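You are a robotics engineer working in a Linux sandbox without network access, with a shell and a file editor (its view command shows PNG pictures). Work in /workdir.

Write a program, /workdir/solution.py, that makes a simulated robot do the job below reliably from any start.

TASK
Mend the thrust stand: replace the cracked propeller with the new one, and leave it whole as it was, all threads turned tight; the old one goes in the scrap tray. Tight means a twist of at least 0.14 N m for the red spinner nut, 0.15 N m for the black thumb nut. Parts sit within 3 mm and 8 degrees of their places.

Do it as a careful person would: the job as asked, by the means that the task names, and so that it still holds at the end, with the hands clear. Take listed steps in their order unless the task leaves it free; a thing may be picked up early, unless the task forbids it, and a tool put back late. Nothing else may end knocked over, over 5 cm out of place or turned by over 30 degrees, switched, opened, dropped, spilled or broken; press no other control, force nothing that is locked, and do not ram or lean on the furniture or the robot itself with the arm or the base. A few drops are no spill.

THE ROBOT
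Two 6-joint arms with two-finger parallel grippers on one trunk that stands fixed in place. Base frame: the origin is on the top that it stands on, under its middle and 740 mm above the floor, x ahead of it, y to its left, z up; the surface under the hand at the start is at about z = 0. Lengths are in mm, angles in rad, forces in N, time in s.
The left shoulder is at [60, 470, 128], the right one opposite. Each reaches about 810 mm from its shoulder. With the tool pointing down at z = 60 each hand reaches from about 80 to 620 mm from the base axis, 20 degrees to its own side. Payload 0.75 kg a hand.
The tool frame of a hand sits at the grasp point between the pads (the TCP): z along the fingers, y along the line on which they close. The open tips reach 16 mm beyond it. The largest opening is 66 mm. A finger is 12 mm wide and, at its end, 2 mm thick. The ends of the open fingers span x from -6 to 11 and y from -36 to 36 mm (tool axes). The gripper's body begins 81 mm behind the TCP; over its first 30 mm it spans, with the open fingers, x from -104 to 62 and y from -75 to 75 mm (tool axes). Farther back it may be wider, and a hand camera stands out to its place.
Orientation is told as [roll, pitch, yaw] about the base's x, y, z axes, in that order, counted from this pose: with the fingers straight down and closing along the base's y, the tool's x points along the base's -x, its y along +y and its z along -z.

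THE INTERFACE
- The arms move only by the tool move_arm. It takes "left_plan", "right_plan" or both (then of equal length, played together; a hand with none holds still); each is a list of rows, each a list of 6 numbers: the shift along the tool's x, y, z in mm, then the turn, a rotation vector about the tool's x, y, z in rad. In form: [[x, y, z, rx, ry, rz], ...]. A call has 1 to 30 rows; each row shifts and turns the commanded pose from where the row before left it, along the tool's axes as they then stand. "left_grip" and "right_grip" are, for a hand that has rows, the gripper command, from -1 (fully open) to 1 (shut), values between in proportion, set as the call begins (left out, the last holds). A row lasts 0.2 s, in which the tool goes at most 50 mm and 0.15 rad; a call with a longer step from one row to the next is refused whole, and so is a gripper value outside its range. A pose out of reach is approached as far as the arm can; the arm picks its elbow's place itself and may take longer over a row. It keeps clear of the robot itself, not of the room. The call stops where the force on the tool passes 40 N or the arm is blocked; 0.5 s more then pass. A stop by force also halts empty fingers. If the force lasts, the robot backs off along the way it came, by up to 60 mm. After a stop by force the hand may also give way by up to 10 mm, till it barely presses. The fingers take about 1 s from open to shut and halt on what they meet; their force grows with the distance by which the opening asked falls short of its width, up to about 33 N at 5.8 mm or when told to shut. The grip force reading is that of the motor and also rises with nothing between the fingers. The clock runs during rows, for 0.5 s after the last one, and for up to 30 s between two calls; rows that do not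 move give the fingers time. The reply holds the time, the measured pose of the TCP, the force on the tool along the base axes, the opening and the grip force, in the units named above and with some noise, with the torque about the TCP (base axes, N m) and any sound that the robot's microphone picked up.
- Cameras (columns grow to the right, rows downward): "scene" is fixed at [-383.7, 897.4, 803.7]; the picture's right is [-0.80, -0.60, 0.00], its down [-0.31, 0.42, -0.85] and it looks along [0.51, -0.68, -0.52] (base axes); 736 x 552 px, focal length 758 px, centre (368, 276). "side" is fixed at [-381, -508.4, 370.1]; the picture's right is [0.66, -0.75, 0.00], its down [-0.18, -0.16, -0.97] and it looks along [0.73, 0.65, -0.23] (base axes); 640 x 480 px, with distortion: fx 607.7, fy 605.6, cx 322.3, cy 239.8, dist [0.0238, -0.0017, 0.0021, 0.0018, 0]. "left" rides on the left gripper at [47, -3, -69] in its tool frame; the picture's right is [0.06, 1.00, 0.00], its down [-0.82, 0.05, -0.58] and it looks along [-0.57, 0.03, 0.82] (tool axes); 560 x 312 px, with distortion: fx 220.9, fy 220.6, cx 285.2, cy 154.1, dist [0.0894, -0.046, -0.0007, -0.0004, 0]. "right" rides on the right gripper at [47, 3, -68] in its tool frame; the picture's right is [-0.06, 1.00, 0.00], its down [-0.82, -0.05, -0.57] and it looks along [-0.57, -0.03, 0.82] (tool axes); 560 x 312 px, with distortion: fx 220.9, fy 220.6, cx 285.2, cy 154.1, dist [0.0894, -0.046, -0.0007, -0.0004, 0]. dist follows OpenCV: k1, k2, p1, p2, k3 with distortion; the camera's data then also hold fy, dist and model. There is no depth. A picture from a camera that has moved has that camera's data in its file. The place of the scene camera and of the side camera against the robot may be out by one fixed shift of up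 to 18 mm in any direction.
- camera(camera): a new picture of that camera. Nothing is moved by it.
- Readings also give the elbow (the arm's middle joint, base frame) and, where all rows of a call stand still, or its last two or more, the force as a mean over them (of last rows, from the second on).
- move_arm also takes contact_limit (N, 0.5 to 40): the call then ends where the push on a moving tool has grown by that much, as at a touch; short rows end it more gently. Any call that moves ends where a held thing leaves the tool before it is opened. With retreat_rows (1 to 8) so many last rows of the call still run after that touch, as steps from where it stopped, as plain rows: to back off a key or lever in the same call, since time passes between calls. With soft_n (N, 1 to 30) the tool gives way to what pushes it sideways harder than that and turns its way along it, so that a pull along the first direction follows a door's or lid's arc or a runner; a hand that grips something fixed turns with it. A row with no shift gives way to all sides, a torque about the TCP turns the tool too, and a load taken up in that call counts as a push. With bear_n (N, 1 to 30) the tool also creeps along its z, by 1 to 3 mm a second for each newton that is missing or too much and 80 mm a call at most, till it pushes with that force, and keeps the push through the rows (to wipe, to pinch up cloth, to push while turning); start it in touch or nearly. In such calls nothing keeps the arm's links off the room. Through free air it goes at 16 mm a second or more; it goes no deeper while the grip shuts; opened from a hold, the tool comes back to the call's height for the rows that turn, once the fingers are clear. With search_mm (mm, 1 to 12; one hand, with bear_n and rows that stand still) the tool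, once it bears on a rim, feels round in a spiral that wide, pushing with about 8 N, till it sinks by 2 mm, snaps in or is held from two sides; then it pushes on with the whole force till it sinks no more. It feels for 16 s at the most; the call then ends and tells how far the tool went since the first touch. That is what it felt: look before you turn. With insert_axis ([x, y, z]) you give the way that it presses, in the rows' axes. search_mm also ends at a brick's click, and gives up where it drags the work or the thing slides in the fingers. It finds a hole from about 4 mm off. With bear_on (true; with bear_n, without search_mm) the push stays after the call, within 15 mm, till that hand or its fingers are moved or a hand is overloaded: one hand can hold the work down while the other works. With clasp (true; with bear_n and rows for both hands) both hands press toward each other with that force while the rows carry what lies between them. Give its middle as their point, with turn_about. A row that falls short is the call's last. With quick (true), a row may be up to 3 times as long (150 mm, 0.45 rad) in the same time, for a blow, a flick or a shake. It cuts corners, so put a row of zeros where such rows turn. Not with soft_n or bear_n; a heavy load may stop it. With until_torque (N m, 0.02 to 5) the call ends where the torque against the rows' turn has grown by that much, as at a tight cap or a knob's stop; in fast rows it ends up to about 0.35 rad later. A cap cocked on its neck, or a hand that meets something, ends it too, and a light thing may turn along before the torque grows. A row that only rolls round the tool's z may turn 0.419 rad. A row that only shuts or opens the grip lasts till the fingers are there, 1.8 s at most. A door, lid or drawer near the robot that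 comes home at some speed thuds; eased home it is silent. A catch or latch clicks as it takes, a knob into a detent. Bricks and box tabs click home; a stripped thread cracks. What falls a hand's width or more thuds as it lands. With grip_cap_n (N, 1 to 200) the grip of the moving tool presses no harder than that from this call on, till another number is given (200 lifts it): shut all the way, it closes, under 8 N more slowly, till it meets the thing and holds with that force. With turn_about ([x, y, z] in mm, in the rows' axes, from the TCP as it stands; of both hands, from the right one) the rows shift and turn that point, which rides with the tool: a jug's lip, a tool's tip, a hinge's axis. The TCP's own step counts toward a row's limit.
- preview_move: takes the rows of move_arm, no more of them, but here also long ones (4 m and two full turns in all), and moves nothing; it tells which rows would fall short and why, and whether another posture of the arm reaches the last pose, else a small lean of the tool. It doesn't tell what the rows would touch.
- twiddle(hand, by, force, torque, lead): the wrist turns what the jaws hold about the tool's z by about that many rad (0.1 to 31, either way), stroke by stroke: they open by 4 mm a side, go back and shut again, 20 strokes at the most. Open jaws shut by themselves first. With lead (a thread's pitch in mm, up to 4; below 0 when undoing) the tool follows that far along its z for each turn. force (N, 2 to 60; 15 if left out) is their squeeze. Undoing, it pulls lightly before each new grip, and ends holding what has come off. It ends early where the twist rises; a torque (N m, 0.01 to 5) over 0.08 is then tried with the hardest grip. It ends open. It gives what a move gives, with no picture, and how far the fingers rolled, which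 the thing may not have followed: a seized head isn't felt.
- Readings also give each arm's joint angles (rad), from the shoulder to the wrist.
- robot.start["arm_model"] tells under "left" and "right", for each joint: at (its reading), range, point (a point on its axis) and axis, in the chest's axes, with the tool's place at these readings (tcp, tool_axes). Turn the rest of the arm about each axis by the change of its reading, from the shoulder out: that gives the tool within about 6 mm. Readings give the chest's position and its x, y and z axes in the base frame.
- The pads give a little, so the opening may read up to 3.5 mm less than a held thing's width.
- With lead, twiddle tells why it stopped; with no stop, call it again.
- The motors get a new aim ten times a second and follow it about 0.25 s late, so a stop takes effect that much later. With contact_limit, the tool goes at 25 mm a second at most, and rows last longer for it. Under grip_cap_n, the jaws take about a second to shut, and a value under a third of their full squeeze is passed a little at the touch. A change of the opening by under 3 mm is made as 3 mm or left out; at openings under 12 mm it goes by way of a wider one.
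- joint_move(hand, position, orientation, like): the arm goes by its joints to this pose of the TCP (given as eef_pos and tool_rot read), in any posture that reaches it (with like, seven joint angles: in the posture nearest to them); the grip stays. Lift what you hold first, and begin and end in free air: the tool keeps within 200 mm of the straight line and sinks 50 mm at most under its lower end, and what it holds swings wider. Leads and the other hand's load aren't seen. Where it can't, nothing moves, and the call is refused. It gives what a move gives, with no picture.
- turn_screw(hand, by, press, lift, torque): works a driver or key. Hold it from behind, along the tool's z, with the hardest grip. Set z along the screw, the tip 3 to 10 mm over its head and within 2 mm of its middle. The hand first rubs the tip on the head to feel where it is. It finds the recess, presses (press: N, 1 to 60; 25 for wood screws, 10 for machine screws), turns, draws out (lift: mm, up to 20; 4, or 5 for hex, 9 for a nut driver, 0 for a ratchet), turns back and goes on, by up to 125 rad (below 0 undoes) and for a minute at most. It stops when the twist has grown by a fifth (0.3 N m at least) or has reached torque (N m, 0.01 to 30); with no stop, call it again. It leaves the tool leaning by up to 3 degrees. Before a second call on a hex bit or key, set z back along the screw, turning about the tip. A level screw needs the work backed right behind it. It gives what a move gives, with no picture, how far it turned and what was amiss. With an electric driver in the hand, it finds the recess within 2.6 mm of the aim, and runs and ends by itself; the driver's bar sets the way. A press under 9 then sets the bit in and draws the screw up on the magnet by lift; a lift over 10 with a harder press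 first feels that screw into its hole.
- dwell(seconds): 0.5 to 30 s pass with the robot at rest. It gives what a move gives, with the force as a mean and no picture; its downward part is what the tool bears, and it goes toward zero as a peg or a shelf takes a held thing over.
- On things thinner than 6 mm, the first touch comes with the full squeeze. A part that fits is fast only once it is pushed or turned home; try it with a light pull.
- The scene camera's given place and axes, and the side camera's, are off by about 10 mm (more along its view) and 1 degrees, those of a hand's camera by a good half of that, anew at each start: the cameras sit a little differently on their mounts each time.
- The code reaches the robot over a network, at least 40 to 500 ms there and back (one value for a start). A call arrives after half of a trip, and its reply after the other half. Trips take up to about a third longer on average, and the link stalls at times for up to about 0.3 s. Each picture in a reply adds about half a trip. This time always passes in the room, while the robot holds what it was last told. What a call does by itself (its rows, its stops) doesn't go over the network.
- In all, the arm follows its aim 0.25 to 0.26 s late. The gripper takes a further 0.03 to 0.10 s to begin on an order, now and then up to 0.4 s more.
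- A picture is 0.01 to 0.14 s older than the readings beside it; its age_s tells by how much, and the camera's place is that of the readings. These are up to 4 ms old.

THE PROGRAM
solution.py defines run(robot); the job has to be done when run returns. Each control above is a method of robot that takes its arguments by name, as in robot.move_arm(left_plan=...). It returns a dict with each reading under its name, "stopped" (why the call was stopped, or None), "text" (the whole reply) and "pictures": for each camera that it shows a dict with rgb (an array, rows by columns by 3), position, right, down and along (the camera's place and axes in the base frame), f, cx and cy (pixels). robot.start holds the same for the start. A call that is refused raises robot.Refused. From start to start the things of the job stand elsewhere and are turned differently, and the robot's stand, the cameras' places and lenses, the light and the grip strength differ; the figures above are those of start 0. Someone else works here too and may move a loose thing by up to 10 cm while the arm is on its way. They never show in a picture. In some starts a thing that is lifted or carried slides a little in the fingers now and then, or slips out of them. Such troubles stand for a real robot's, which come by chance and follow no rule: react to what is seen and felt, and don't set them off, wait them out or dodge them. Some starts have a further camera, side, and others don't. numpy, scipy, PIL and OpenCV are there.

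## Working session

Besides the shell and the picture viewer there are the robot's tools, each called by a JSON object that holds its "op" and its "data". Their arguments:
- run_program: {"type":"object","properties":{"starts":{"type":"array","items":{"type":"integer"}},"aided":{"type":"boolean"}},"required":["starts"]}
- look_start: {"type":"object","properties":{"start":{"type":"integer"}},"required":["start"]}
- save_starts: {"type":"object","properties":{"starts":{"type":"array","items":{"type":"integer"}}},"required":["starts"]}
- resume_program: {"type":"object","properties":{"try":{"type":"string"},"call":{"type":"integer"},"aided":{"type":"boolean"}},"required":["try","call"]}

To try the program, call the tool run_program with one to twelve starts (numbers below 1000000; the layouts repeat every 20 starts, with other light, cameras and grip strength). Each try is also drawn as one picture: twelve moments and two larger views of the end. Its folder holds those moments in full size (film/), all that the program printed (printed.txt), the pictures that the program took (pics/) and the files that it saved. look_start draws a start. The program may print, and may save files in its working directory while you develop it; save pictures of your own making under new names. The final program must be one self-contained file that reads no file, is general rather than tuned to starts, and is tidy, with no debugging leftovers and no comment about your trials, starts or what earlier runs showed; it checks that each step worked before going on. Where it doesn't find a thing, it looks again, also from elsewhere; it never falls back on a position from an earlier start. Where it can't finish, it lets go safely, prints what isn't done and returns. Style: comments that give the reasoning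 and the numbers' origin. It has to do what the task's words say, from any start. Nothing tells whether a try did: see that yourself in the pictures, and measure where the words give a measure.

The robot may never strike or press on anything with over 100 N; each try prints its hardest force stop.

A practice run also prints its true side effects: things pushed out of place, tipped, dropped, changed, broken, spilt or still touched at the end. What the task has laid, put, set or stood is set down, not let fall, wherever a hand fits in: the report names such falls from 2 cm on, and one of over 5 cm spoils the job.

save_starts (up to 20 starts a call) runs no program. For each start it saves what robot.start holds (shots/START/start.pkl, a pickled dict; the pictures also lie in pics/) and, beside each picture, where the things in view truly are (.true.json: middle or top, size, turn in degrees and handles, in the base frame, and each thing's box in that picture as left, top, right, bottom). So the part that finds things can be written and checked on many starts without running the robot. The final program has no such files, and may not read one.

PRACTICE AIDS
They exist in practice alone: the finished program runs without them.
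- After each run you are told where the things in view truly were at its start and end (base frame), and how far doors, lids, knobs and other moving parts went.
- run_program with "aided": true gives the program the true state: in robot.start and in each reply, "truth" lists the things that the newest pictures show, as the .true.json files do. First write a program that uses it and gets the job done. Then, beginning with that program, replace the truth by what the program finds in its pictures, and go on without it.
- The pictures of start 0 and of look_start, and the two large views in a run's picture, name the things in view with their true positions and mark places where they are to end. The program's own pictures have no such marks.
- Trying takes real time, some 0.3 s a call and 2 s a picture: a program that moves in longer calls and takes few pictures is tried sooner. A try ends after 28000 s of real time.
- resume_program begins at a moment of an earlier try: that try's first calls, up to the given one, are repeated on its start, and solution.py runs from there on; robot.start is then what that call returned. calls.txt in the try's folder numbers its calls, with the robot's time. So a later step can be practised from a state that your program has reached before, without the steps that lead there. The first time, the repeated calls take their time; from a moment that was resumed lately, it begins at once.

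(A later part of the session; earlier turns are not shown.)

```bash
cd /workdir/dev; ls; wc -l src/*; cat mk.py
```

```text
F1.pkl
P5.pkl
a1.py
a2.py
a3.py
ba2.py
ba3.py
ba4.py
ba5.py
ba_stand.py
bare.py
c1.py
c2.py
cams.py
cams2.py
core0.py
core1.py
crop.py
e1.py
e2.py
e3.py
e4.py
e5.py
e6.py
e7.py
e8.py
ed.py
en.py
en2.py
ext1.py
ext2.py
fing0.py
fing1.py
fitguard.py
fr.py
guard2.py
hy.py
k1.py
k2.py
kin1.py
kin2.py
kin3.py
kin5.py
lay.py
lib.py
mk.py
mont.py
o.txt
pstand.pkl
rect.py
seg.sh
sl.py
src
src_v1
src_v2
src_v3
src_v4
t1.py
t2.py
t3.py
t4.py
top.py
u.py
v1.py
v2.py
vis.py
vis1.py
wrap.py
   95 src/a_head.py
  178 src/b_shapes.py
  160 src/c_vision.py
  240 src/d_arm.py
  652 src/e_job.py
 1325 total
"mk.py [final] | [stop=N] [run_dir step]"
import sys,pickle,base64,glob
src=''.join(open(f).read() for f in sorted(glob.glob('/workdir/dev/src/*.py')))
open('/workdir/dev/vis.py','w').write(src)
A=sys.argv[1:]
if A!=['final']:
    stop=99;res=None
    if A and A[0].startswith('stop='): stop=int(A.pop(0)[5:])
    if A:
        n,b=pickle.load(open(f'/workdir/runs/{A[0]}/states.pkl','rb'))[int(A[1])];res=(int(A[1]),n,base64.b64encode(b));print('resume at call',n)
    src+=open('/workdir/dev/wrap.py').read()+f'\nSTOP={stop}\nRESUME={res!r}\n'
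open('/workdir/solution.py','w').write(src)
```

```bash
cd /workdir/dev; cat src/a_head.py src/b_shapes.py
```

```text
"""Mend the thrust stand: swap the cracked propeller for the new one.

The thumb nuts, the guard, the spinner nut and the washer come off and are parked
on bare table; the cracked propeller goes in the scrap tray; the new one goes on
the shaft, and the rest goes back in reverse order.

The arms' readings are millimetres and degrees off, while the holes leave about
half a millimetre of play. So all fine work rests on the hand cameras, by fitting
shape models to edges in their pictures: the fingers show how a camera sits on its
hand, the stand shows where the hand is, and a part shows how it lies or is held.

Lengths are in mm, angles in rad. A pose is a 4 x 4 matrix. A step between poses is
six numbers: a shift and a rotation vector, both in base axes.
"""
from collections import namedtuple
from dataclasses import dataclass

import cv2
import numpy as np
from numpy.linalg import inv, norm, solve
from scipy.spatial.transform import Rotation


class Setback(Exception):
    """A step failed in a way that a fresh attempt may put right."""


class Slip(Setback):
    """The held part has left the fingers."""


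class GiveUp(Exception):
    """The job cannot be finished."""


# ----------------------------------------------------------------------------
# Poses
# ----------------------------------------------------------------------------

UP = np.array([0., 0., 1.])
FINGERS_DOWN = np.diag([-1., 1., -1., 1.])  # the tool at roll = pitch = yaw = 0


def pose(place=(0, 0, 0), turn=(0, 0, 0)):
    T = np.eye(4)
    T[:3, :3] = cv2.Rodrigues(np.array(turn, float))[0]
    T[:3, 3] = place
    return T


def upright(place, yaw=0.):
    return pose(place, yaw * UP)


def pointing_down(place, yaw=0., lean=0.):
    """A tool pose; a positive lean swings the wrist over to the camera's side."""
    return upright(place, yaw) @ pose(turn=(0, -lean, 0)) @ FINGERS_DOWN


def yaw_of(T):
    """Heading of a part or of the tool: both have their y along the base's at 0."""
    return np.arctan2(-T[0, 1], T[1, 1])


def moved(T, step, pivot=None):
    """T after a step that turns it about the pivot (by default its own origin)."""
    pivot = T[:3, 3] if pivot is None else pivot
    return pose(pivot + step[:3], step[3:]) @ pose(-pivot) @ T


def step_between(A, B):
    turn = Rotation.from_matrix(B[:3, :3] @ A[:3, :3].T).as_rotvec()
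    return np.r_[B[:3, 3] - A[:3, 3], turn]


def raised(T, by):
    return pose(by * UP) @ T


def at_height(T, z):
    return raised(T, z - T[2, 3])


def placed(T, points):
    return np.asarray(points, float) @ T[:3, :3].T + T[:3, 3]


def unit(v):
    return v / (norm(v, axis=-1, keepdims=True) + 1e-12)


def wrapped(angle, period):
    return (angle + period / 2) % period - period / 2


# ----------------------------------------------------------------------------
# Shapes. Their sizes were measured by fitting these models to close pictures.
# Each has its origin in the middle of its foot, z up and its long side along y.
# ----------------------------------------------------------------------------

# trace(view, eye) gives points on an edge and its direction there, seen from the
# camera pose eye. Across the edge, the mix of the picture's layers (red, green,
# blue, yellowness; the table's blue is 1) rises by more than least. Things of the
# colours in behind may cover it.
Edge = namedtuple("Edge", "trace mix least behind", defaults=[()])
DARK = (1 / 3, 1 / 3, 1 / 3, 0)
LIGHT = (-1 / 3, -1 / 3, -1 / 3, 0)
NOT_BLUE = (-1, 0, 1, 0)
NOT_RED = (1, 0, 0, 0)
YELLOW = (0, 0, 0, -1)
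NOT_YELLOW = (0, 0, 0, 1)


def box(xs, ys, zs):
    return np.array([[x, y, z] for x in xs for y in ys for z in zs], float)


def lathe(*profile, y=0, count=24):
    """Points on a turned body, from its (radius, height) profile."""
    a = np.arange(count) * 2 * np.pi / count
    return np.vstack([np.c_[r * np.cos(a), y + r * np.sin(a), z + 0 * a] for r, z in profile])


def stretch_of(start, end, count, margin):
    """Points and directions along a straight edge, short of its ends."""
    start, end = np.array(start, float), np.array(end, float)
    share = np.linspace(margin, 1 - margin, count)[:, None]
    return start + share * (end - start), np.tile(unit(end - start), (count, 1))


def joined(pieces):
    return [np.vstack(column) for column in zip(*pieces)]


def solid(corners, mix, spacing, least=.12):
    """The silhouette of the convex body that has these corners."""
    def trace(view, eye):
        rays = corners - eye[:3, 3]
        z = unit(unit(rays).mean(0))
        y = unit(np.cross(z, eye[:3, 0]))
        flat = rays @ np.c_[np.cross(y, z), y] / np.maximum(rays @ z, 1)[:, None]
        hull = corners[cv2.convexHull(np.float32(1000 * flat), returnPoints=False)[:, 0]]
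        sides = np.roll(hull, -1, 0) - hull
        run = np.r_[0, np.cumsum(norm(sides, axis=1))]
        marks = np.arange(spacing / 2, run[-1], spacing)
        side = np.searchsorted(run, marks) - 1
        along = unit(sides[side])
        return hull[side] + along * (marks - run[side])[:, None], along
    return Edge(trace, mix, least)


def trace_fingers(view, eye):
    """Back, end and inner edge of both fingers, in the tool frame."""
    points, along = joined([stretch_of((9.0, 1.51, 15.83), (18.3, 22.74, -31.42), 30, .035),
                            stretch_of((-.51, -.06, 15.93), (8.78, -.02, 15.95), 8, .15),
                            stretch_of((-23.07, 6.14, -44.65), (-.97, -.04, 15.64), 30, .03)])
    points[:, 1] += view.opening / 2
    return joined([(points, along), (points * (1, -1, 1), along * (-1, 1, -1))])


# A generous outline of one shut finger, for masking it out of the pictures.
FINGER_OUTLINE = np.array([(10, 0, 17), (-2, -1, 17), (-25, 4, -45), (-25, 60, -45),
                           (22, 70, -36), (22, 22, -36)], float)
# Points on the hand as it reaches for a nut: its fingers flare from their tips to its body.
HAND = np.vstack([box(np.linspace(back, front, 9), np.linspace(-side, side, 9), (z,)) for back, front, side, z in
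                  ((-6, 11, 22, 16), (-15, 15, 33, -10), (-23, 19, 45, -35), (-25, 25, 70, -58), (-104, 62, 75, -81))])


def guard_wires():
    """Centre lines of the guard's five rings and eight spokes, between the joints."""
    bends = [(19.1, 63.6), (42.9, 55.6), (69.9, 46), (96.8, 36.5), (96.8, 2.3)]
    pieces = []
    for (r, z), count in zip(bends[1:] + [(96.8, 19.4)], (6, 8, 10, 10, 10)):
        a = (np.arange(.5, 8)[:, None] + np.linspace(.12, .88, count)).ravel() * np.pi / 4
        pieces.append((np.c_[r * np.cos(a), r * np.sin(a), z + 0 * a],
                       np.c_[-np.sin(a), np.cos(a), 0 * a]))
    for a in np.arange(.5, 8) * np.pi / 4:
        spoke = [(r * np.cos(a), r * np.sin(a), z) for r, z in bends]
        pieces += [stretch_of(start, end, 6, .2) for start, end in zip(spoke, spoke[1:])]
    return joined(pieces)


WIRES, WIRE_DIRECTIONS = guard_wires()


def wire_flanks(foot):
    """Both flanks of the guard's 3 mm wires, with its foot at this height."""
    def trace(view, eye):
        wires = WIRES + foot * UP
        flank = 1.53 * unit(np.cross(WIRE_DIRECTIONS, wires - eye[:3, 3]))
        return joined([(wires + flank, WIRE_DIRECTIONS), (wires - flank, -WIRE_DIRECTIONS)])
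    return Edge(trace, YELLOW, .4)


def blade(side):
    """A propeller blade: a flat ellipsoid, pitched by 0.3 rad."""
    ball = lathe(*[(np.sin(a), np.cos(a)) for a in np.linspace(0, np.pi, 19)], count=12)
    flat = ball[:, [0, 2, 1]] * (9.3, 41.2, 1.6)
    return placed(pose((0, 47.3, 5), (0, .3, 0)), flat) * (side, side, 1)


POST_Y = 112     # the guard's two posts stand this far to either side of the shaft
STUD_TOP = 87.5  # height of the threaded studs on the posts
SHAFT_TOP = 77
GUARD_SEAT = 36  # height of the guard's foot while its tabs lie on the posts
TRAY_FLOOR = 4
PEG_SEAT = 18    # the new propeller waits on a peg, on a block this high
PITCH = 1.       # of all three threads, which are right-handed
THREAD = 6       # a nut that rests on its thread's start is this far above its seat

STAND_EDGES = [
    solid(box((-47.5, 48), (-130.1, 129.8), (0, 9.7)), NOT_BLUE, 4, .06),  # base plate
    solid(box((-41.4, -14.4), (-95.3, -43), (9.7, 26)), DARK, 3),          # display
    solid(box((-37.1, -18.7), (-91.7, -47), (26,)), LIGHT, 3),             # its face
    solid(box((-19.7, 19.8), (-19.8, 19.7), (25.7, 27.6)), DARK, 3),       # motor mount
    solid(box((19, 41.6), (-83.9, -39.2), (9.7, 16.9)), NOT_RED, 3),       # blue controller
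] + [solid(lathe((r, foot), (r, top), y=y), NOT_BLUE, r / 2, .06)          # posts, studs
     for y in (-POST_Y, POST_Y) for r, foot, top in ((5.9, 9.7, 70.5), (2.95, 70.5, STUD_TOP))]
STAND_EDGES = [edge._replace(behind=("yellow", "orange")) for edge in STAND_EDGES]
STUDS_ON_TABS = [solid(lathe((2.95, 74), (2.95, STUD_TOP), y=y), NOT_YELLOW, .5, .4) for y in (-POST_Y, POST_Y)]


@dataclass(eq=False)
class Kind:
    """How a kind of thing looks and is held."""
    edges: list
    colour: str
    inside: np.ndarray      # points that show its colour from any side ...
    outside: np.ndarray     # ... and points round it that do not
    share: float = .6       # of its edges that must be found: more than clutter gives
    period: float = 0.      # the turn after which it fits its place again; 0 if round
    height: float = 0.
    width: float = 0.       # where it is gripped
    grasp: float = 0.       # TCP above its foot; the fingertips are 16 mm lower
    footprint: tuple = ((0, 13),)  # discs (y, radius) that cover it
    levels: tuple = (0,)    # heights at which it may lie when loose


NUT = Kind([solid(lathe((6.4, 0), (12.15, 7.1), (12.15, 18)), DARK, 1),
            solid(lathe((3, 18)), DARK, .7, .04)],
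           "dark", lathe((4, 13), (9, 13), count=8), lathe((22, 12), count=16),
           height=18, width=24, grasp=22)
SPINNER = Kind([solid(lathe((12.7, 0), (12.7, 12.6), (11.35, 15.5), (9, 19), (5.9, 22.5), (1.7, 25)),
                      (-.2, 1, 0, 0), 1)],
               "red", lathe((4, 10), (9, 10), count=8), lathe((22, 10), count=16),
               height=25, width=25, grasp=19)
# The washer's side mirrors its surroundings, so only its top face has clear edges.
WASHER = Kind([solid(lathe((11, 9)), NOT_BLUE, 1, .06), solid(lathe((2.8, 9)), DARK, .7)],
              "grey", lathe((6, 9), (9, 9), count=8), lathe((19, 6), count=16),
              height=9, width=22, grasp=18)
TABS = box((-9, -6, 6, 9), (-120, -112, -105, 105, 112, 120), (38,))  # round the guard's two holes
GUARD = Kind([wire_flanks(0)]
             + [solid(lathe((3.8, 38), y=y), NOT_YELLOW, 1, .4) for y in (-POST_Y, POST_Y)],
             "yellow", np.vstack([WIRES[::5], TABS]), lathe((57, 50), (145, 36)), share=.35, period=np.pi,
             height=83, width=26, grasp=84, footprint=((0, 100), (-POST_Y, 17), (POST_Y, 17)))
BLADES = dict(inside=box((-3, 3), (-75, -55, -35, 35, 55, 75), (4,)),
              outside=np.vstack([box((-20, 20), (-60, 60), (4,)), box((-3, 3), (-98, 98), (4,))]),
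              share=.35, period=np.pi, height=10, width=18, grasp=17.5,
              footprint=tuple((y, 20) for y in (0, -35, 35, -70, 70)))
HUB = lathe((8.9, 0), (8.9, 10))
NEW_PROPELLER = Kind([solid(blade(side), NOT_BLUE, 2, .3) for side in (1, -1)]
                     + [solid(HUB, (-.5, .5, .3, 0), 1), solid(lathe((3, 10)), NOT_RED, .5)],
                     "orange", levels=(PEG_SEAT, 0), **BLADES)
OLD_PROPELLER = Kind([solid(body, (1, -.6, 0, 0), spacing, .08)  # shows on red and on blue
                      for body, spacing in ((blade(1), 2), (blade(-1), 2), (HUB, 1))]
                     + [solid(lathe((3, 10)), DARK, .5)],
                     "dark", levels=(TRAY_FLOOR, 0), **BLADES)
TRAY = Kind([solid(box((-55, 55), (-115, 115), (0, 28)), (-1, 1, 0, 0), 2)], "red",
            box((-45, 0, 45), (-105, -50, 0, 50, 105), (24,)),
            np.vstack([box((-75, 75), (-90, -30, 30, 90), (18,)), box((-30, 0, 30), (-135, 135), (18,))]),
            share=.45, period=np.pi, height=28)
```

```bash
cd /workdir/dev; cat src/c_vision.py
```

```text
# ----------------------------------------------------------------------------
# Pictures
# ----------------------------------------------------------------------------

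def ramp(value, zero, one):
    return np.clip((value - zero) / (one - zero), 0, 1)


def sample(image, pixels, beyond=0):
    """Interpolated values of a one-layer image; beyond is the value outside it."""
    flat = np.float32(pixels).reshape(-1, 2)
    rows = len(flat) // 4096 + 1  # cv2.remap takes no map with a side over 32767
    values = cv2.remap(image, np.resize(flat, (rows, 4096, 2)), None, cv2.INTER_LINEAR,
                       borderValue=beyond)
    return values.ravel()[:len(flat)].reshape(pixels.shape[:-1])


def white_balance(picture):
    """Gains that undo a camera's brightness and cast, judged by the pale blue table."""
    pixels = picture["rgb"].reshape(-1, 3) + 1.
    pixels = pixels[pixels[:, 2] > .55 * np.percentile(pixels[:, 2], 95)]  # leaves out the robot
    blueness = pixels[:, 2] / pixels[:, 0]
    return (.72, .86, 1) / np.median(pixels[blueness >= np.percentile(blueness, 70)], 0)


class View:
    """A picture, with the best guess at where its camera was (eye)."""

    def __init__(self, picture, gains):
        self.picture = picture
        u, _, v = np.linalg.svd(np.c_[picture["right"], picture["down"], picture["along"]])
        self.told = pose(picture["position"])
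        self.told[:3, :3] = u @ v
        self.eye = self.told
        self.reading = self.opening = None  # of the hand, for a hand camera
        r, g, b = np.float32(picture["rgb"] * gains).transpose(2, 0, 1)
        # An overexposed layer is truly brighter than it reads. Blue goes first, and on
        # the table and on anything grey it follows from the other two.
        burnt_r, burnt_g, burnt_b = picture["rgb"].transpose(2, 0, 1) > 251
        b = np.where(burnt_b, np.maximum(b, 2 * g - r), b)
        top = np.maximum(np.maximum(r, g), b)
        warmth = r / (b + .01)  # 0.72 on the table, near 1 on anything grey
        self.colours = {
            "yellow": ramp((np.minimum(r, g) - b) / (top + .15), 0, .5) * (g > .66 * r),
            "orange": ramp((r - b) / (top + .1), .3, .5) * (g - b > .12 * r)
            * (g < np.where(burnt_r, .9, .68) * r),
            "red": ramp((r - g) / (top + .1), .25, .45) * (g - b < .12 * r),
            "dark": ramp(top, .6, .45) * ramp(r - g, .2, .1),
            "grey": ramp(warmth, .77, .85) * ramp(warmth, 1.3, 1.15) * ramp(top, .45, .6),
            "table": np.float32((warmth > .5) & (warmth < .85) & (top > .5) | burnt_g & burnt_b),
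        }
        self.layers = np.dstack([r, g, b, self.colours["yellow"]])
        self.hidden = np.zeros(r.shape, np.uint8)  # 1 where the fingers are in the way

    def project(self, points, eye=None):
        p, eye = self.picture, self.eye if eye is None else eye
        x, y, z = np.moveaxis((points - eye[:3, 3]) @ eye[:3, :3], -1, 0)
        x, y = x / np.maximum(z, 1), y / np.maximum(z, 1)
        k1, k2, p1, p2, k3 = p.get("dist", np.zeros(5))
        r2 = np.minimum(x * x + y * y, 2.4)  # the lens model folds back beyond the corners
        k = 1 + r2 * (k1 + r2 * (k2 + r2 * k3))
        u = x * k + 2 * p1 * x * y + p2 * (r2 + 2 * x * x)
        v = y * k + 2 * p2 * x * y + p1 * (r2 + 2 * y * y)
        return np.stack([u * p["f"] + p["cx"], v * p.get("fy", p["f"]) + p["cy"]], -1)

    def shows(self, colour, points, unseen=0.):
        """How clearly (0 to 1) the colour is seen at each point."""
        image = np.where(self.hidden, np.float32(unseen), self.colours[colour])
        return sample(image, self.project(points), unseen)

    def sees(self, points, hidden):
        return sample(hidden, self.project(points), beyond=1) == 0

    def hiding(self, *colours):
        """The hidden pixels, and those in or next to any of these colours."""
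        mask = self.hidden
        for colour in colours:
            mask = mask | cv2.dilate(np.uint8(self.colours[colour] > .3), np.ones((7, 7)))
        return mask

    def match(self, edge, T, reach):
        """Look for an edge of a thing at T, within reach pixels of where it should be.

        Gives the points that found it, their pixels and normals, and how many looked.
        """
        hidden = self.hiding(*edge.behind)
        points, along = edge.trace(self, inv(T) @ self.eye)
        pixels = self.project(placed(T, points))
        tangent = unit(self.project(placed(T, points + .1 * along)) - pixels)
        normal = tangent[:, ::-1] * (1, -1)
        inner = np.all((pixels > 3) & (pixels < np.array(hidden.shape[::-1]) - 4), axis=1)
        visible = inner & (sample(hidden, pixels) == 0)
        offsets = np.arange(-reach - 1.5, reach + 1.51, .5)
        across = pixels[:, None] + normal[:, None] * offsets[:, None]
        across = np.clip(across, 1, np.array(hidden.shape[::-1]) - 2)
        image = self.layers @ np.float32(edge.mix)
        profile = sum(sample(image, across + k * tangent[:, None]) for k in (-1, 0, 1)) / 3
        rise = profile[:, 4:] - profile[:, :-4]
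        best = rise[:, 1:-1].argmax(1) + 1
        before, peak, after = (rise[np.arange(len(best)), best + k] for k in (-1, 0, 1))
        offset = offsets[best + 2] + (before - after) / 4 / np.minimum(before - 2 * peak + after, -1e-6)
        good = visible & (peak >= np.maximum(before, after)) & (peak > edge.least)
        return points[good], (pixels + normal * offset[:, None])[good], normal[good], visible.sum()


# hits: edge points that lie within about a pixel of the model; share: of those in view.
Fit = namedtuple("Fit", "pose hits share")
NEAR = (8, 6, 4, 3, 2, 2)       # pixels to look for edges in, round by round
FAR = (16, 12, 10) + NEAR


def fit(views, edges, guess, doubt, reaches=NEAR, pivot=None):
    """Refine a pose until the model's edges lie on those in the pictures.

    doubt is how far the guess may be off, as a step that turns about the pivot.
    """
    step = np.zeros(6)
    for reach in reaches:
        T = moved(guess, step, pivot)
        matches = [joined([view.match(edge, T, reach) for edge in edges]) for view in views]

        def misses(trial):
            T = moved(guess, trial, pivot)
            return np.concatenate([((view.project(placed(T, points)) - pixels) * normal).sum(1)
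                                   for view, (points, pixels, normal, _) in zip(views, matches)])

        miss = misses(step)
        slope = np.array([(misses(step + 1e-4 * e) - miss) / 1e-4 for e in np.eye(6)]).T
        miss = miss - slope @ step
        for _ in range(6):  # least squares, reweighted so that stray edges hardly count
            weighted = slope.T / (reach ** 2 + 16 * (miss + slope @ step) ** 2)
            step = -solve(weighted @ slope + np.diag(1 / np.square(doubt)), weighted @ miss)
    hits = np.exp(-(miss + slope @ step) ** 2).sum()
    in_view = sum(match[3].sum() for match in matches)
    return Fit(moved(guess, step, pivot), hits, hits / max(in_view, 1))


def tabs_show(view, guard):
    """How clearly the tabs show on a guard at that pose; only they tell its heading."""
    return view.shows("yellow", placed(guard, TABS), .5).mean()


def likely_places(view, kind, around, radius, count=4):
    """The upright poses within a radius at which a thing's colour shows best."""
    steps = np.arange(-radius, radius + 1, 4)  # a fit makes up for 4 mm and 0.1 rad
    places = around[:3, 3] + box(steps, steps, (0,))
    yaws = yaw_of(around) + (np.arange(-np.pi / 2, np.pi / 2, .1) if kind.period else np.zeros(1))

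    def shown(probe, yaw):
        probe = placed(upright((0, 0, 0), yaw), probe)
        batches = np.array_split(places, len(places) * len(probe) // 100_000 + 1)  # to spare memory
        return np.concatenate([view.shows(kind.colour, batch[:, None] + probe, .5).mean(1) for batch in batches])

    scores = np.array([shown(kind.inside, yaw) - shown(kind.outside, yaw) for yaw in yaws])
    found = []
    while len(found) < count and scores.max() > .15:
        yaw, place = np.unravel_index(scores.argmax(), scores.shape)
        found.append(upright(places[place], yaws[yaw]))
        scores[:, norm(places - places[place], axis=1) < 12] = 0
    return found
```

```bash
cd /workdir/dev; cat src/d_arm.py
```

```text
# ----------------------------------------------------------------------------
# One arm
# ----------------------------------------------------------------------------

JOINTS = [0, 1, 3, 4, 5, 6]  # of the seven readings; the third is no joint
WRIST = 200                  # the wrist's centre lies this far behind the TCP (arm model)
REACH = 597                  # shoulder to wrist; at 606 the elbow is straight
ROLL_LIMIT = 2.95            # the last joint ends at 3.05 rad either way


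def line(start, end, shift, turn):
    """Poses from start (left out) to end, at most that shift and turn apart."""
    step = step_between(start, end)
    count = int(max(norm(step[:3]) / shift, norm(step[3:]) / turn)) + 1
    return [moved(start, step * (i + 1) / count) for i in range(count)]


def rows_through(path):
    """The rows of a move from each pose to the next, along the tool's own axes."""
    return [step_between(np.eye(4), inv(start) @ end).tolist() for start, end in zip(path, path[1:])]


class Arm:
    """Moves one hand in true coordinates, making up for what its readings miss."""

    def __init__(self, robot, name):
        self.robot, self.name = robot, name
        self.model = robot.start["arm_model"][name]
        self.chest = pose(robot.start["chest position"])
        self.shoulder = placed(self.chest, self.model["point"][1])
        self.side = np.sign(self.shoulder[1])
        self.roll_sign = np.sign(np.dot(self.model["axis"][6], self.model["tool_axes"][2]))
        self.note(robot.start)
        self.command = self.reading   # where the tool would rest without friction
        picture = robot.start["pictures"][name]
        self.gains = white_balance(picture)
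        self.told_mount = inv(self.reading) @ View(picture, self.gains).told
        self.mount = self.told_mount  # the camera's pose in the tool frame
        self.fixes = []               # (reading, step from it to the true pose)
        self.load = None              # the part in the fingers ...
        self.hold = None              # ... and its pose in the tool frame

    def note(self, reply):
        def read(key):
            return np.array(reply[f"{self.name}_{key}"])
        turn = Rotation.from_euler("xyz", read("tool_rot")).as_rotvec()
        self.reading = pose(read("eef_pos"), turn) @ FINGERS_DOWN
        self.joints = read("joint angles")[JOINTS]
        self.opening = float(read("gripper_width"))
        self.push = read("contact_force")[2]  # upward, from what the tool bears on
        self.twist = -read("moment") @ self.reading[:3, 2]  # against a tightening roll

    # Where the hand truly is

    def error(self, T):
        """The readings' error near T, interpolated between the fixes.

        A Gaussian process: an offset of about 3 mm, as much again that changes
        over an arm's length, half a millimetre that is local, and 0.3 mm of noise.
        """
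        if not self.fixes:
            return np.zeros(6)
        readings, errors = zip(*self.fixes)
        keys = np.array([np.r_[P[:3, 3], 40 * P[:3, 0], WRIST * P[:3, 2]] for P in readings + (T,)])
        apart = ((keys[:, None] - keys) ** 2).sum(2) / 2
        alike = 9 + 9 * np.exp(-apart / 300 ** 2) + .3 * np.exp(-apart / 60 ** 2)
        return alike[-1, :-1] @ solve(alike[:-1, :-1] + .1 * np.eye(len(errors)), np.array(errors))

    @property
    def pose(self):
        return moved(self.reading, self.error(self.reading))

    def place_camera(self, view):
        view.eye = moved(view.reading, self.error(view.reading)) @ self.mount

    def add_fix(self, view):
        self.fixes.append((view.reading, step_between(view.reading, view.eye @ inv(self.mount))))

    def snap(self):
        view = View(self.robot.camera(camera=self.name)["pictures"][self.name], self.gains)
        view.reading, view.opening = view.told @ inv(self.told_mount), self.opening
        return view

    def mask_fingers(self, view):
        for side in (1, -1):
            outline = (FINGER_OUTLINE + (0, view.opening / 2, 0)) * (1, side, 1)
            cv2.fillPoly(view.hidden, [np.int32(view.project(outline, self.mount).round())], 1)

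    def look(self):
        view = self.snap()
        self.place_camera(view)
        self.mask_fingers(view)
        return view

    def calibrate(self):
        """Find how the camera sits on the hand, from the fingers at three openings."""
        views = []
        for opening in (18, 40, 66):
            self.send([self.command], opening)
            views.append(self.snap())
            views[-1].eye = self.told_mount
        tool = np.eye(4)
        for reach in (40, 40, 30, 20, 10, 10, 5, 3, 3):  # 6 degrees are 23 pixels
            tool, _, share = fit(views, [Edge(trace_fingers, DARK, .12)], tool, (7, 7, 7, .022, .022, .022),
                                 (reach,), self.told_mount[:3, 3])
        self.mount = inv(tool) @ self.told_mount
        return share > .6

    # Joints

    def forward(self, joints):
        """The tool's pose at these joint angles, and its step for each rad of each."""
        T, axes, points = self.chest, [], []
        for j, angle in zip(JOINTS, joints):
            axis, point = np.array(self.model["axis"][j]), np.array(self.model["point"][j])
            axes.append(T[:3, :3] @ axis)
            points.append(placed(T, point))
            T = T @ pose(point, axis * (angle - self.model["at"][j])) @ pose(-point)
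        tool = pose(self.model["tcp"])
        tool[:3, :3] = np.transpose(self.model["tool_axes"])
        T = T @ tool
        return T, np.c_[np.cross(axes, T[:3, 3] - points), axes].T

    def to_wrist(self, T):
        return placed(T, -WRIST * UP) - self.shoulder

    def reaches(self, T):
        """Whether the hand gets to T's place with no more than half a rad of lean."""
        return norm(T[:2, 3] - self.shoulder[:2]) < REACH + .3 * WRIST

    def within_reach(self, T):
        """T, leant toward the shoulder as far as it takes to reach it."""
        axis = unit(np.cross(self.to_wrist(T), UP))
        for lean in np.arange(0, 1.2, .01):
            leant = moved(T, np.r_[0, 0, 0, lean * axis])
            if norm(self.to_wrist(leant)) < REACH:
                return leant
        raise Setback("it is out of reach")

    def lead(self, T, jacobian, way):
        """The command that brings the tool to T, with each joint moving that way (-1 to 1).

        A joint stops short by its friction, which at the shoulder grows as the arm
        reaches out. The mrad here were measured by moving the joints to and fro.
        """
        friction = np.array([3.7, 2 + .021 * norm(self.to_wrist(T)[:2]), 5.5, 2.5, 2, 5.5])
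        return moved(T, jacobian @ (friction * way / 1000))

    def room(self, sense):
        """The roll about the tool's z that takes the wrist to one end (+1, -1) or its middle (0)."""
        return sense * ROLL_LIMIT - self.roll_sign * self.joints[5]

    # Moving

    def send(self, commands, opening=None, turn=.14):
        """Play commanded poses; raises Setback if the arm is stopped or loses its load."""
        commands = [T for start, end in zip([self.command] + commands, commands)
                    for T in line(start, end, 45, turn)]
        for first in range(0, len(commands), 30):
            path = [self.command] + commands[first:first + 30]
            order = {f"{self.name}_plan": rows_through(path)}
            if opening is not None:
                order[f"{self.name}_grip"] = 1 - opening / 33  # 66 mm are -1, shut is 1
            try:
                reply = self.robot.move_arm(**order)
            except self.robot.Refused as refusal:
                raise Setback(str(refusal)) from refusal
            self.note(reply)
            fell_short = reply["stopped"] or "measured one" in reply["text"] or "out of reach" in reply["text"]
            self.command = self.reading if fell_short else path[-1]
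            if self.load and self.opening < self.load.kind.width / 2:
                part, self.load = self.load, None
                part.pose = self.pose @ self.hold
                raise Slip("it slipped out of the fingers")
            if reply["stopped"]:
                raise Setback(reply["stopped"])

    def plan(self, targets, speed):
        """Commands for straight lines through the targets, and the joint angles at their end."""
        joints, way, commands = self.joints, np.zeros(6), []
        offset = step_between(self.forward(joints)[0], self.reading)
        for start, end in zip([self.reading] + targets, targets):
            for T in line(start, end, speed, .1):
                before = joints
                for _ in range(2):  # Newton steps
                    model, jacobian = self.forward(joints)
                    joints = joints + solve(jacobian, step_between(moved(model, offset), T)).clip(-.3, .3)
                way = np.clip(way + (joints - before) / .001, -1, 1)
                commands.append(self.lead(T, jacobian, way))
            commands.append(commands[-1])  # lets the arm catch up
        return commands, joints

    def go(self, *goals, speed=25, opening=None, touching=False):
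        """Move the tool through true poses, by speed mm a row."""
        targets = [self.within_reach(moved(goal, -self.error(goal))) for goal in goals]
        commands, joints = self.plan(targets, speed)
        if abs(joints[5]) > ROLL_LIMIT + .07:  # the short way round would hit the wrist's stop
            self.roll(self.room(0))
            commands, joints = self.plan(targets, speed)
        self.send(commands, opening)
        if not touching:  # half of a miss in free air is put down to sag, half to chance
            most = np.repeat((6, .03), 3)  # a larger one means that something was in the way
            self.command = moved(self.command, step_between(targets[-1], self.reading).clip(-most, most) / 2)

    def can_come_down_on(self, goal):
        """Whether the robot finds a way to the goal from 130 mm above, clear of itself."""
        target = self.within_reach(moved(goal, -self.error(goal)))
        plan = rows_through([self.command, raised(target, 130), target])
        return "fall short" not in self.robot.preview_move(**{f"{self.name}_plan": plan})["text"]

    def held_back(self, goal, firmly=False):
        """Whether something keeps the tool from the goal's height.

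        In free air the tool may be 1.5 mm off or read 6 N, but hardly both; a part
        that rubs along its pin stays under twice that force.
        """
        short = (self.pose - goal)[2, 3]
        return abs(short) > 1.5 and self.push * np.sign(short) > (12 if firmly else 6)

    def settle(self, goal, within=1.):
        """Go to the goal, and correct up to twice if the tool rests beside it."""
        for _ in range(3):
            if norm((self.pose - goal)[:3, 3] * (1, 1, .5)) < within:
                return
            self.go(goal, speed=6)

    def roll(self, by, advance=0.):
        """Roll about the tool's z, which may take 0.419 rad a row, and advance along it."""
        self.send([self.command @ pose(share * advance * UP, share * by * UP) for share in (.5, 1)], turn=.41)

    def relax(self):
        """Stop pressing or pulling."""
        self.send([self.reading] * 2)

    def fingers(self, opening):
        """Open or shut where the tool stands; the four rows cover a late start."""
        self.load = None
        self.send([self.reading] * 4, opening)
```

```bash
cd /workdir/dev; sed -n 1,330p src/e_job.py
```

```text
# ----------------------------------------------------------------------------
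# The job
# ----------------------------------------------------------------------------

@dataclass(eq=False)
class Thing:
    name: str
    kind: Kind
    arm: Arm
    seat: tuple = None     # of its foot, in the stand's frame
    pin_top: float = 0.    # of the stud or shaft that it goes over
    torque: float = 0.     # N m that make it tight; 0 if it has no thread
    wish: tuple = None     # where to park it if the table is bare there, in the stand's frame
    pose: np.ndarray = None  # where it was last known to be
    mounted: bool = False  # whether it is on its stud or the shaft ...
    screwed: bool = False  # ... and whether its thread holds it there
    spot: np.ndarray = None  # the parking place kept for it

    @property
    def opening(self):
        return self.kind.width + 15  # room for the hand to be 5 mm off and more


CELL = 5  # the table is mapped in squares this wide, as far as the arms can work on it
CELLS = np.stack(np.mgrid[-150:525:CELL, -600:605:CELL, 0:1], -1)[:, :, 0].astype(float)
READINGS_DOUBT = (7, 7, 7, .07, .07, .07)  # how far a camera may be off before its first fix
FIXED_DOUBT = (4, 4, 4, .03, .03, .03)     # ... and after it
EIGHTHS = [upright((0, 0, 0), k * np.pi / 4) for k in range(8)]
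ATTEMPTS = 5
TWIST_NOISE = .03  # N m by which readings of the same twist scatter
MOST_STROKES = 14  # a thread takes about seven strokes of the wrist
# Where to aim beside the measured pin, try by try: the rings are a little over the play
# apart, and their middle makes up for the fits' bias of 0.4 mm along the camera's view.
AIMS = np.vstack([np.zeros((2, 3)), lathe((-1.1, 0), (1.1, 0), (-2, 0), (2, 0), count=3)]) - (.4, 0, 0)


class Job:
    def __init__(self, robot):
        self.robot = robot
        self.left, self.right = Arm(robot, "left"), Arm(robot, "right")
        self.active = None  # the arm that is out of its resting place
        self.stand = self.bare = self.tray = None
        self.parts = []

    # Getting about

    def cruise(self, arm):
        """The TCP height at which hand and load clear the stand by 12 mm."""
        tops = [part.seat[2] + part.kind.height for part in self.parts if part.mounted]
        return max(tops + [STUD_TOP]) + max(arm.load.kind.grasp if arm.load else 0, 22) + 12

    def travel(self, arm, goal, opening=None):
        """Rise, cross over everything and come down on the goal; one arm works at a time."""
        if self.active not in (None, arm):
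            self.rest(self.active)
        self.active = arm
        height = self.cruise(arm)
        if norm((arm.pose - goal)[:2, 3]) < 30:
            height = min(height, goal[2, 3])
        if arm.pose[2, 3] < height - 3:
            arm.go(at_height(arm.pose, height))
        arm.go(*[at_height(goal, height)] * int(goal[2, 3] < height - 3), goal, opening=opening)

    def rest(self, arm):
        self.travel(arm, pointing_down((220, 340 * arm.side, 200)))
        self.active = None

    @staticmethod
    def lookouts(arm):
        """Poses that together show an arm's half of the table.

        The fingers leave a hand camera a strip of 20 to 30 degrees, so the hand tilts
        by no more than that from one to the next.
        """
        return [pointing_down((x, y * arm.side, z), lean=lean) for x, y, z, lean in
                ((130, 240, 240, -.6), (170, 260, 180, -.4), (150, 130, 240, -.3),
                 (200, 200, 240, 0), (220, 200, 240, .45))]

    # Finding things

    def look_round(self):
        """Calibrate the hands, find the stand and the loose things, and map the bare table."""
        fixed = [View(picture, white_balance(picture))
                 for name, picture in self.robot.start["pictures"].items() if name in ("scene", "side")]
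        surveys = {arm: self.survey(arm) for arm in (self.left, self.right)}
        views = sum(surveys.values(), [])
        self.locate_stand(self.densest(fixed + views, "yellow", 75, 60))
        for arm, survey in surveys.items():
            for view in survey:
                arm.place_camera(view)
        self.bare = np.any([view.shows("table", CELLS) > .5 for view in views], axis=0)
        self.list_parts()
        self.new.pose = raised(self.densest(views, "orange", PEG_SEAT + 4, 40), PEG_SEAT)
        self.tray.pose = self.densest(views, "red", TRAY.height / 2, 60)
        self.find(self.new)
        self.find(self.tray)  # now, because a propeller in the hand will hide much of it
        for part in [self.guard, self.spinner, self.washer] + self.nuts:  # the largest chooses first
            if self.choose_spot(part) < -8:
                raise GiveUp(f"there is no room to put the {part.name} down")

    def survey(self, arm):
        """Calibrate a hand's camera and take its pictures of the table."""
        views, calibrated = [], False
        for lookout in self.lookouts(arm):
            arm.go(lookout)
            calibrated = calibrated or arm.calibrate()
            views.append(arm.snap())
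        self.rest(arm)
        if not calibrated:
            raise GiveUp(f"the {arm.name} camera does not show the fingers clearly")
        for view in views:
            arm.place_camera(view)
            arm.mask_fingers(view)
        return views

    @staticmethod
    def densest(views, colour, height, size):
        """The place on the table over which most of a colour shows at that height."""
        points = CELLS + height * UP
        votes = sum(view.shows(colour, points) for view in views)
        voters = sum(view.sees(points, view.hidden) for view in views)
        density = cv2.GaussianBlur(votes / np.maximum(voters, 1), None, size / CELL,
                                   borderType=cv2.BORDER_CONSTANT)
        return upright(CELLS.reshape(-1, 3)[density.argmax()])

    def locate_stand(self, guess):
        """Place the stand from two close looks with each hand; these are the first fixes."""
        sightings = []
        for arm in (self.left, self.right):
            good = []
            for x, y, z in ((-25, 70, 170), (-25, 150, 170), (-70, 40, 200), (10, 110, 200), (-70, 120, 160)):
                self.travel(arm, pointing_down(placed(guess, (x, y * arm.side, z))), 66)
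                view = arm.look()
                found = self.sight_stand(view, good[-1][2] if good else None, guess)
                if found.share > .3:
                    good.append((arm, view, found.pose))
                if len(good) == 2:
                    break
            else:
                raise GiveUp(f"the {arm.name} camera does not find the thrust stand")
            sightings += good
        # The readings' angles are poor but their shifts are good, so the stand's
        # heading comes from how each hand moved between its two looks.
        read = np.array([view.reading[:3, 3] for _, view, _ in sightings])
        seen = np.array([placed(inv(stand), view.reading[:3, 3]) for _, view, stand in sightings])
        read_moves, seen_moves = ((p[1::2] - p[::2]) @ (1, 1j, 0) for p in (read, seen))
        yaw = np.angle(read_moves @ seen_moves.conj())
        self.stand = at_height(upright((read - placed(upright((0, 0, 0), yaw), seen)).mean(0), yaw), 0)
        for arm, view, stand in sightings:
            view.eye = self.stand @ inv(stand) @ view.eye
            arm.add_fix(view)

    @staticmethod
    def sight_stand(view, earlier, guess):
        """Fit the stand with its guard on, in a view whose camera may be degrees off."""
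        def best(edges, guesses, reaches):
            fits = [fit([view], edges, T, READINGS_DOUBT, reaches, view.eye[:3, 3]) for T in guesses]
            return max(fits, key=lambda found: found.hits)
        places = likely_places(view, GUARD, raised(guess, GUARD_SEAT), 70, count=8)
        guard = best(GUARD.edges, places + [raised(guess if earlier is None else earlier, GUARD_SEAT)], FAR)
        # The wires look the same every eighth of a turn; the stand below does not.
        return best(STAND_EDGES + [wire_flanks(GUARD_SEAT)],
                    [guard.pose @ pose(-GUARD_SEAT * UP) @ turn for turn in EIGHTHS], NEAR)

    def look_at_stand(self, arm, touching=False):
        """A view placed by the stand. Unless the hand is pressing, the arm learns from it."""
        view = arm.look()
        guarded = self.guard.mounted and arm.load is not self.guard
        edges = STAND_EDGES + [wire_flanks(GUARD_SEAT)] * guarded
        found = fit([view], edges, self.stand, FIXED_DOUBT, pivot=view.eye[:3, 3])
        if found.hits > 100:  # a clear view gives 150 to 500; below 100 a fit can be 2 mm off
            if guarded:  # the guard has 0.8 mm of play on the studs, so the stand has the last word
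                found = fit([view], STAND_EDGES + STUDS_ON_TABS * (arm.load is not None), found.pose,
                            (1, 1, .01, 1e-4, 1e-4, .007), NEAR[2:])
            view.eye = self.stand @ inv(found.pose) @ view.eye
            if not touching:
                arm.add_fix(view)
        return view

    @staticmethod
    def measure(view, kind, guess, reaches=NEAR):
        """Fit a standing thing close to the guess; the share is 0 if too little of it shows."""
        T, hits, share = fit([view], kind.edges, guess, (5, 5, 3, .01, .01, .1 if kind.period else 1e-4), reaches)
        return Fit(upright(T[:3, 3], yaw_of(T)), hits, share * (hits > 35))

    def confirm(self, thing):
        """Look whether a thing is where it should be, and measure it anew.

        Clutter is unlikely at just that place, so fewer edges will do than in a search.
        """
        view = thing.arm.look()
        found = max((self.measure(view, thing.kind, thing.pose, reaches) for reaches in (NEAR, FAR)),
                    key=lambda found: found.share)
        if found.share < .7 * thing.kind.share:
            return False
        thing.pose = found.pose
        return True

    def find(self, thing):
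        """Look for a loose thing: where it was, then round about, then all over."""
        arm, kind = thing.arm, thing.kind
        x, y = min(thing.pose[0, 3] - 20, self.stand[0, 3]), thing.pose[1, 3]
        height = 230 if kind is TRAY else kind.height + 105
        viewpoints = [pointing_down((x, y, height))]
        viewpoints += [pointing_down((max(x, 130), y, 230), lean=lean) for lean in (0, .45, -.45)]
        others = [part.pose for part in self.parts if part is not thing and part.kind is kind]
        for viewpoint in filter(arm.reaches, viewpoints + self.lookouts(arm)):
            self.travel(arm, viewpoint, None if arm.load else 66)
            view = arm.look()
            around, radius = (thing.pose, 140) if viewpoint is viewpoints[0] else (viewpoint, 300)
            guesses = [place for level in kind.levels
                       for place in likely_places(view, kind, at_height(around, level), radius)]
            fits = [self.measure(view, kind, guess) for guess in guesses + [at_height(thing.pose, kind.levels[0])]]
            if kind is GUARD:  # its wires look the same every eighth of a turn
                fits = [found._replace(pose=found.pose @ turn) for found in fits for turn in EIGHTHS
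                        if tabs_show(view, found.pose @ turn) > .6]
            fits = [found for found in fits if found.share > kind.share
                    and all(norm((found.pose - other)[:2, 3]) > 15 for other in others)]
            if fits:
                thing.pose = max(fits, key=lambda found: found.share).pose
                return view
        raise GiveUp(f"the {thing.name} is not to be found")

    # Parking

    def list_parts(self):
        """The parts, their seats, and the arm and the parking place for each."""
        # Ties go to the right arm: the tray takes up much of the left side.
        middle = self.left if self.stand[1, 3] > 25 else self.right
        self.nuts = [Thing(f"{arm.name} thumb nut", NUT, arm, (0, POST_Y * arm.side, 74), STUD_TOP, .15,
                           (-105, 150 * arm.side)) for arm in (self.right, self.left)]
        self.guard = Thing("guard", GUARD, middle, (0, 0, GUARD_SEAT), STUD_TOP - 35,
                           wish=placed(inv(self.stand), (70, 215 * middle.side, 0))[:2])
        self.spinner = Thing("spinner nut", SPINNER, middle, (0, 0, 70), SHAFT_TOP, .14, (-100, 20 * middle.side))
        self.washer = Thing("washer", WASHER, middle, (0, 0, 60), SHAFT_TOP, wish=(-100, 80 * middle.side))
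        self.old = Thing("cracked propeller", OLD_PROPELLER, self.left, (0, 0, 50), SHAFT_TOP, wish=(-100, 200))
        self.new = Thing("new propeller", NEW_PROPELLER, self.right, (0, 0, 50), SHAFT_TOP, wish=(-70, -250))
        self.tray = Thing("scrap tray", TRAY, self.left)
        self.parts = self.nuts + [self.guard, self.spinner, self.washer, self.old, self.new]
        for part in self.parts:
            part.pose = self.stand @ pose(part.seat)
            part.mounted, part.screwed = part is not self.new, part.torque > 0

    def choose_spot(self, part):
        """Keep the bare place nearest to a part's wish at which part and hand have room.

        Gives the room to spare there.
        """
        def distance_to(point):
            return norm(CELLS[..., :2] - point[:2], axis=-1)

        free = cv2.medianBlur(np.uint8(self.bare), 3)
        for other in self.parts:
            place = other.spot if other.mounted else other.pose
            if other is not part and place is not None:
                for y, radius in other.kind.footprint:
                    free[distance_to(placed(place, (0, y, 0))) < radius] = 0
        room = CELL * cv2.distanceTransform(np.pad(free, 1), cv2.DIST_L2, 5)[1:-1, 1:-1]
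        margins = [np.roll(room, -round(y / CELL), 1) - radius - 8 for y, radius in part.kind.footprint]
        margins.append(room - 45)  # for the open fingers
        # The hand is 75 mm wide each way and must clear the trunk's foot (radius 55),
        # the arm's own (105) and the posts; its bracket, 104 mm long, the guard's knob.
        margins.append(distance_to(np.zeros(2)) - 140)
        margins += [distance_to(part.arm.shoulder) - 190, 540 - distance_to(part.arm.shoulder)]
        margins += [distance_to(placed(self.stand, (0, y, 0))) - 95 for y in (-POST_Y, POST_Y)]
        if part.kind is NUT:
            margins.append(distance_to(self.stand[:3, 3]) - 150)
        if part.kind is not GUARD:  # the bracket would reach over to what stands behind
            margins.append(self.stand[0, 3] - CELLS[..., 0])
        margin = np.min(margins, axis=0)
        cost = distance_to(placed(self.stand, (*part.wish, 0))) + 30 * np.maximum(5 - margin, 0)
        part.spot = upright(CELLS.reshape(-1, 3)[cost.argmin()])
        return margin.flat[cost.argmin()]

    def park(self, part):
        """Set a held part down on its spot, or on another if that is no longer bare."""
        arm = part.arm
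        for _ in range(ATTEMPTS):
            self.choose_spot(part)
            self.travel(arm, at_height(part.spot @ inv(arm.hold), self.cruise(arm)))
            view = arm.look()
            near = norm(CELLS - part.spot[:3, 3], axis=-1) < max(part.kind.footprint[0][1] - 5, 30)
            taken = near & view.sees(CELLS, self.load_mask(arm, view)) & (view.shows("table", CELLS) == 0)
            if taken.sum() < 10:  # fewer cells than the smallest thing covers
                break
            self.bare &= ~taken
        self.set_down(part, part.spot)
        part.spot = None

    @staticmethod
    def load_mask(arm, view):
        """The pixels that the fingers and the held part cover."""
        kind = arm.load.kind
        mask = view.hiding(kind.colour) if kind.period else view.hidden.copy()  # wires or blades
        core = lathe(*[(kind.width / 2 + 3, z) for z in (kind.grasp - 25, kind.height + 2)])
        pixels = np.int32(view.project(placed(arm.hold, core), arm.mount))
        return cv2.fillConvexPoly(mask, cv2.convexHull(pixels), 1)

    def set_down(self, part, place):
        """Lower a held part until it is felt to stand, let go, and see that it stands."""
        arm = part.arm
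        arm.go(raised(place, 28) @ inv(arm.hold))
        self.measure_hold(arm, arm.look())
        for height in (16, 8, 4, 1, -1.5, -4, -7, -10, -13):
            goal = raised(place, height) @ inv(arm.hold)
            arm.go(goal, speed=4, touching=height < 8)
            if arm.held_back(goal):
                break
        part.pose = at_height(arm.pose @ arm.hold, place[2, 3])
        self.let_go(part)
        if not self.confirm(part):
            self.find(part)

    @staticmethod
    def let_go(part):
        arm = part.arm
        arm.go(raised(arm.pose, 1), touching=True)  # so that the opening fingers drag nothing
        arm.fingers(part.opening)
        arm.go(raised(arm.pose, 35), speed=10)

    def scrap(self, part):
        """Lay the held propeller lengthwise in the middle of the tray."""
        arm, tray = part.arm, self.tray

        def over_tray(height):
            # Of the two ways round, take the one that leans the hand toward its shoulder.
            tray.pose = min(tray.pose, tray.pose @ upright((0, 0, 0), np.pi),
                            key=lambda T: norm(arm.to_wrist(T @ inv(arm.hold))))
            self.travel(arm, at_height(tray.pose, height) @ inv(arm.hold))
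            return self.confirm(tray)
```

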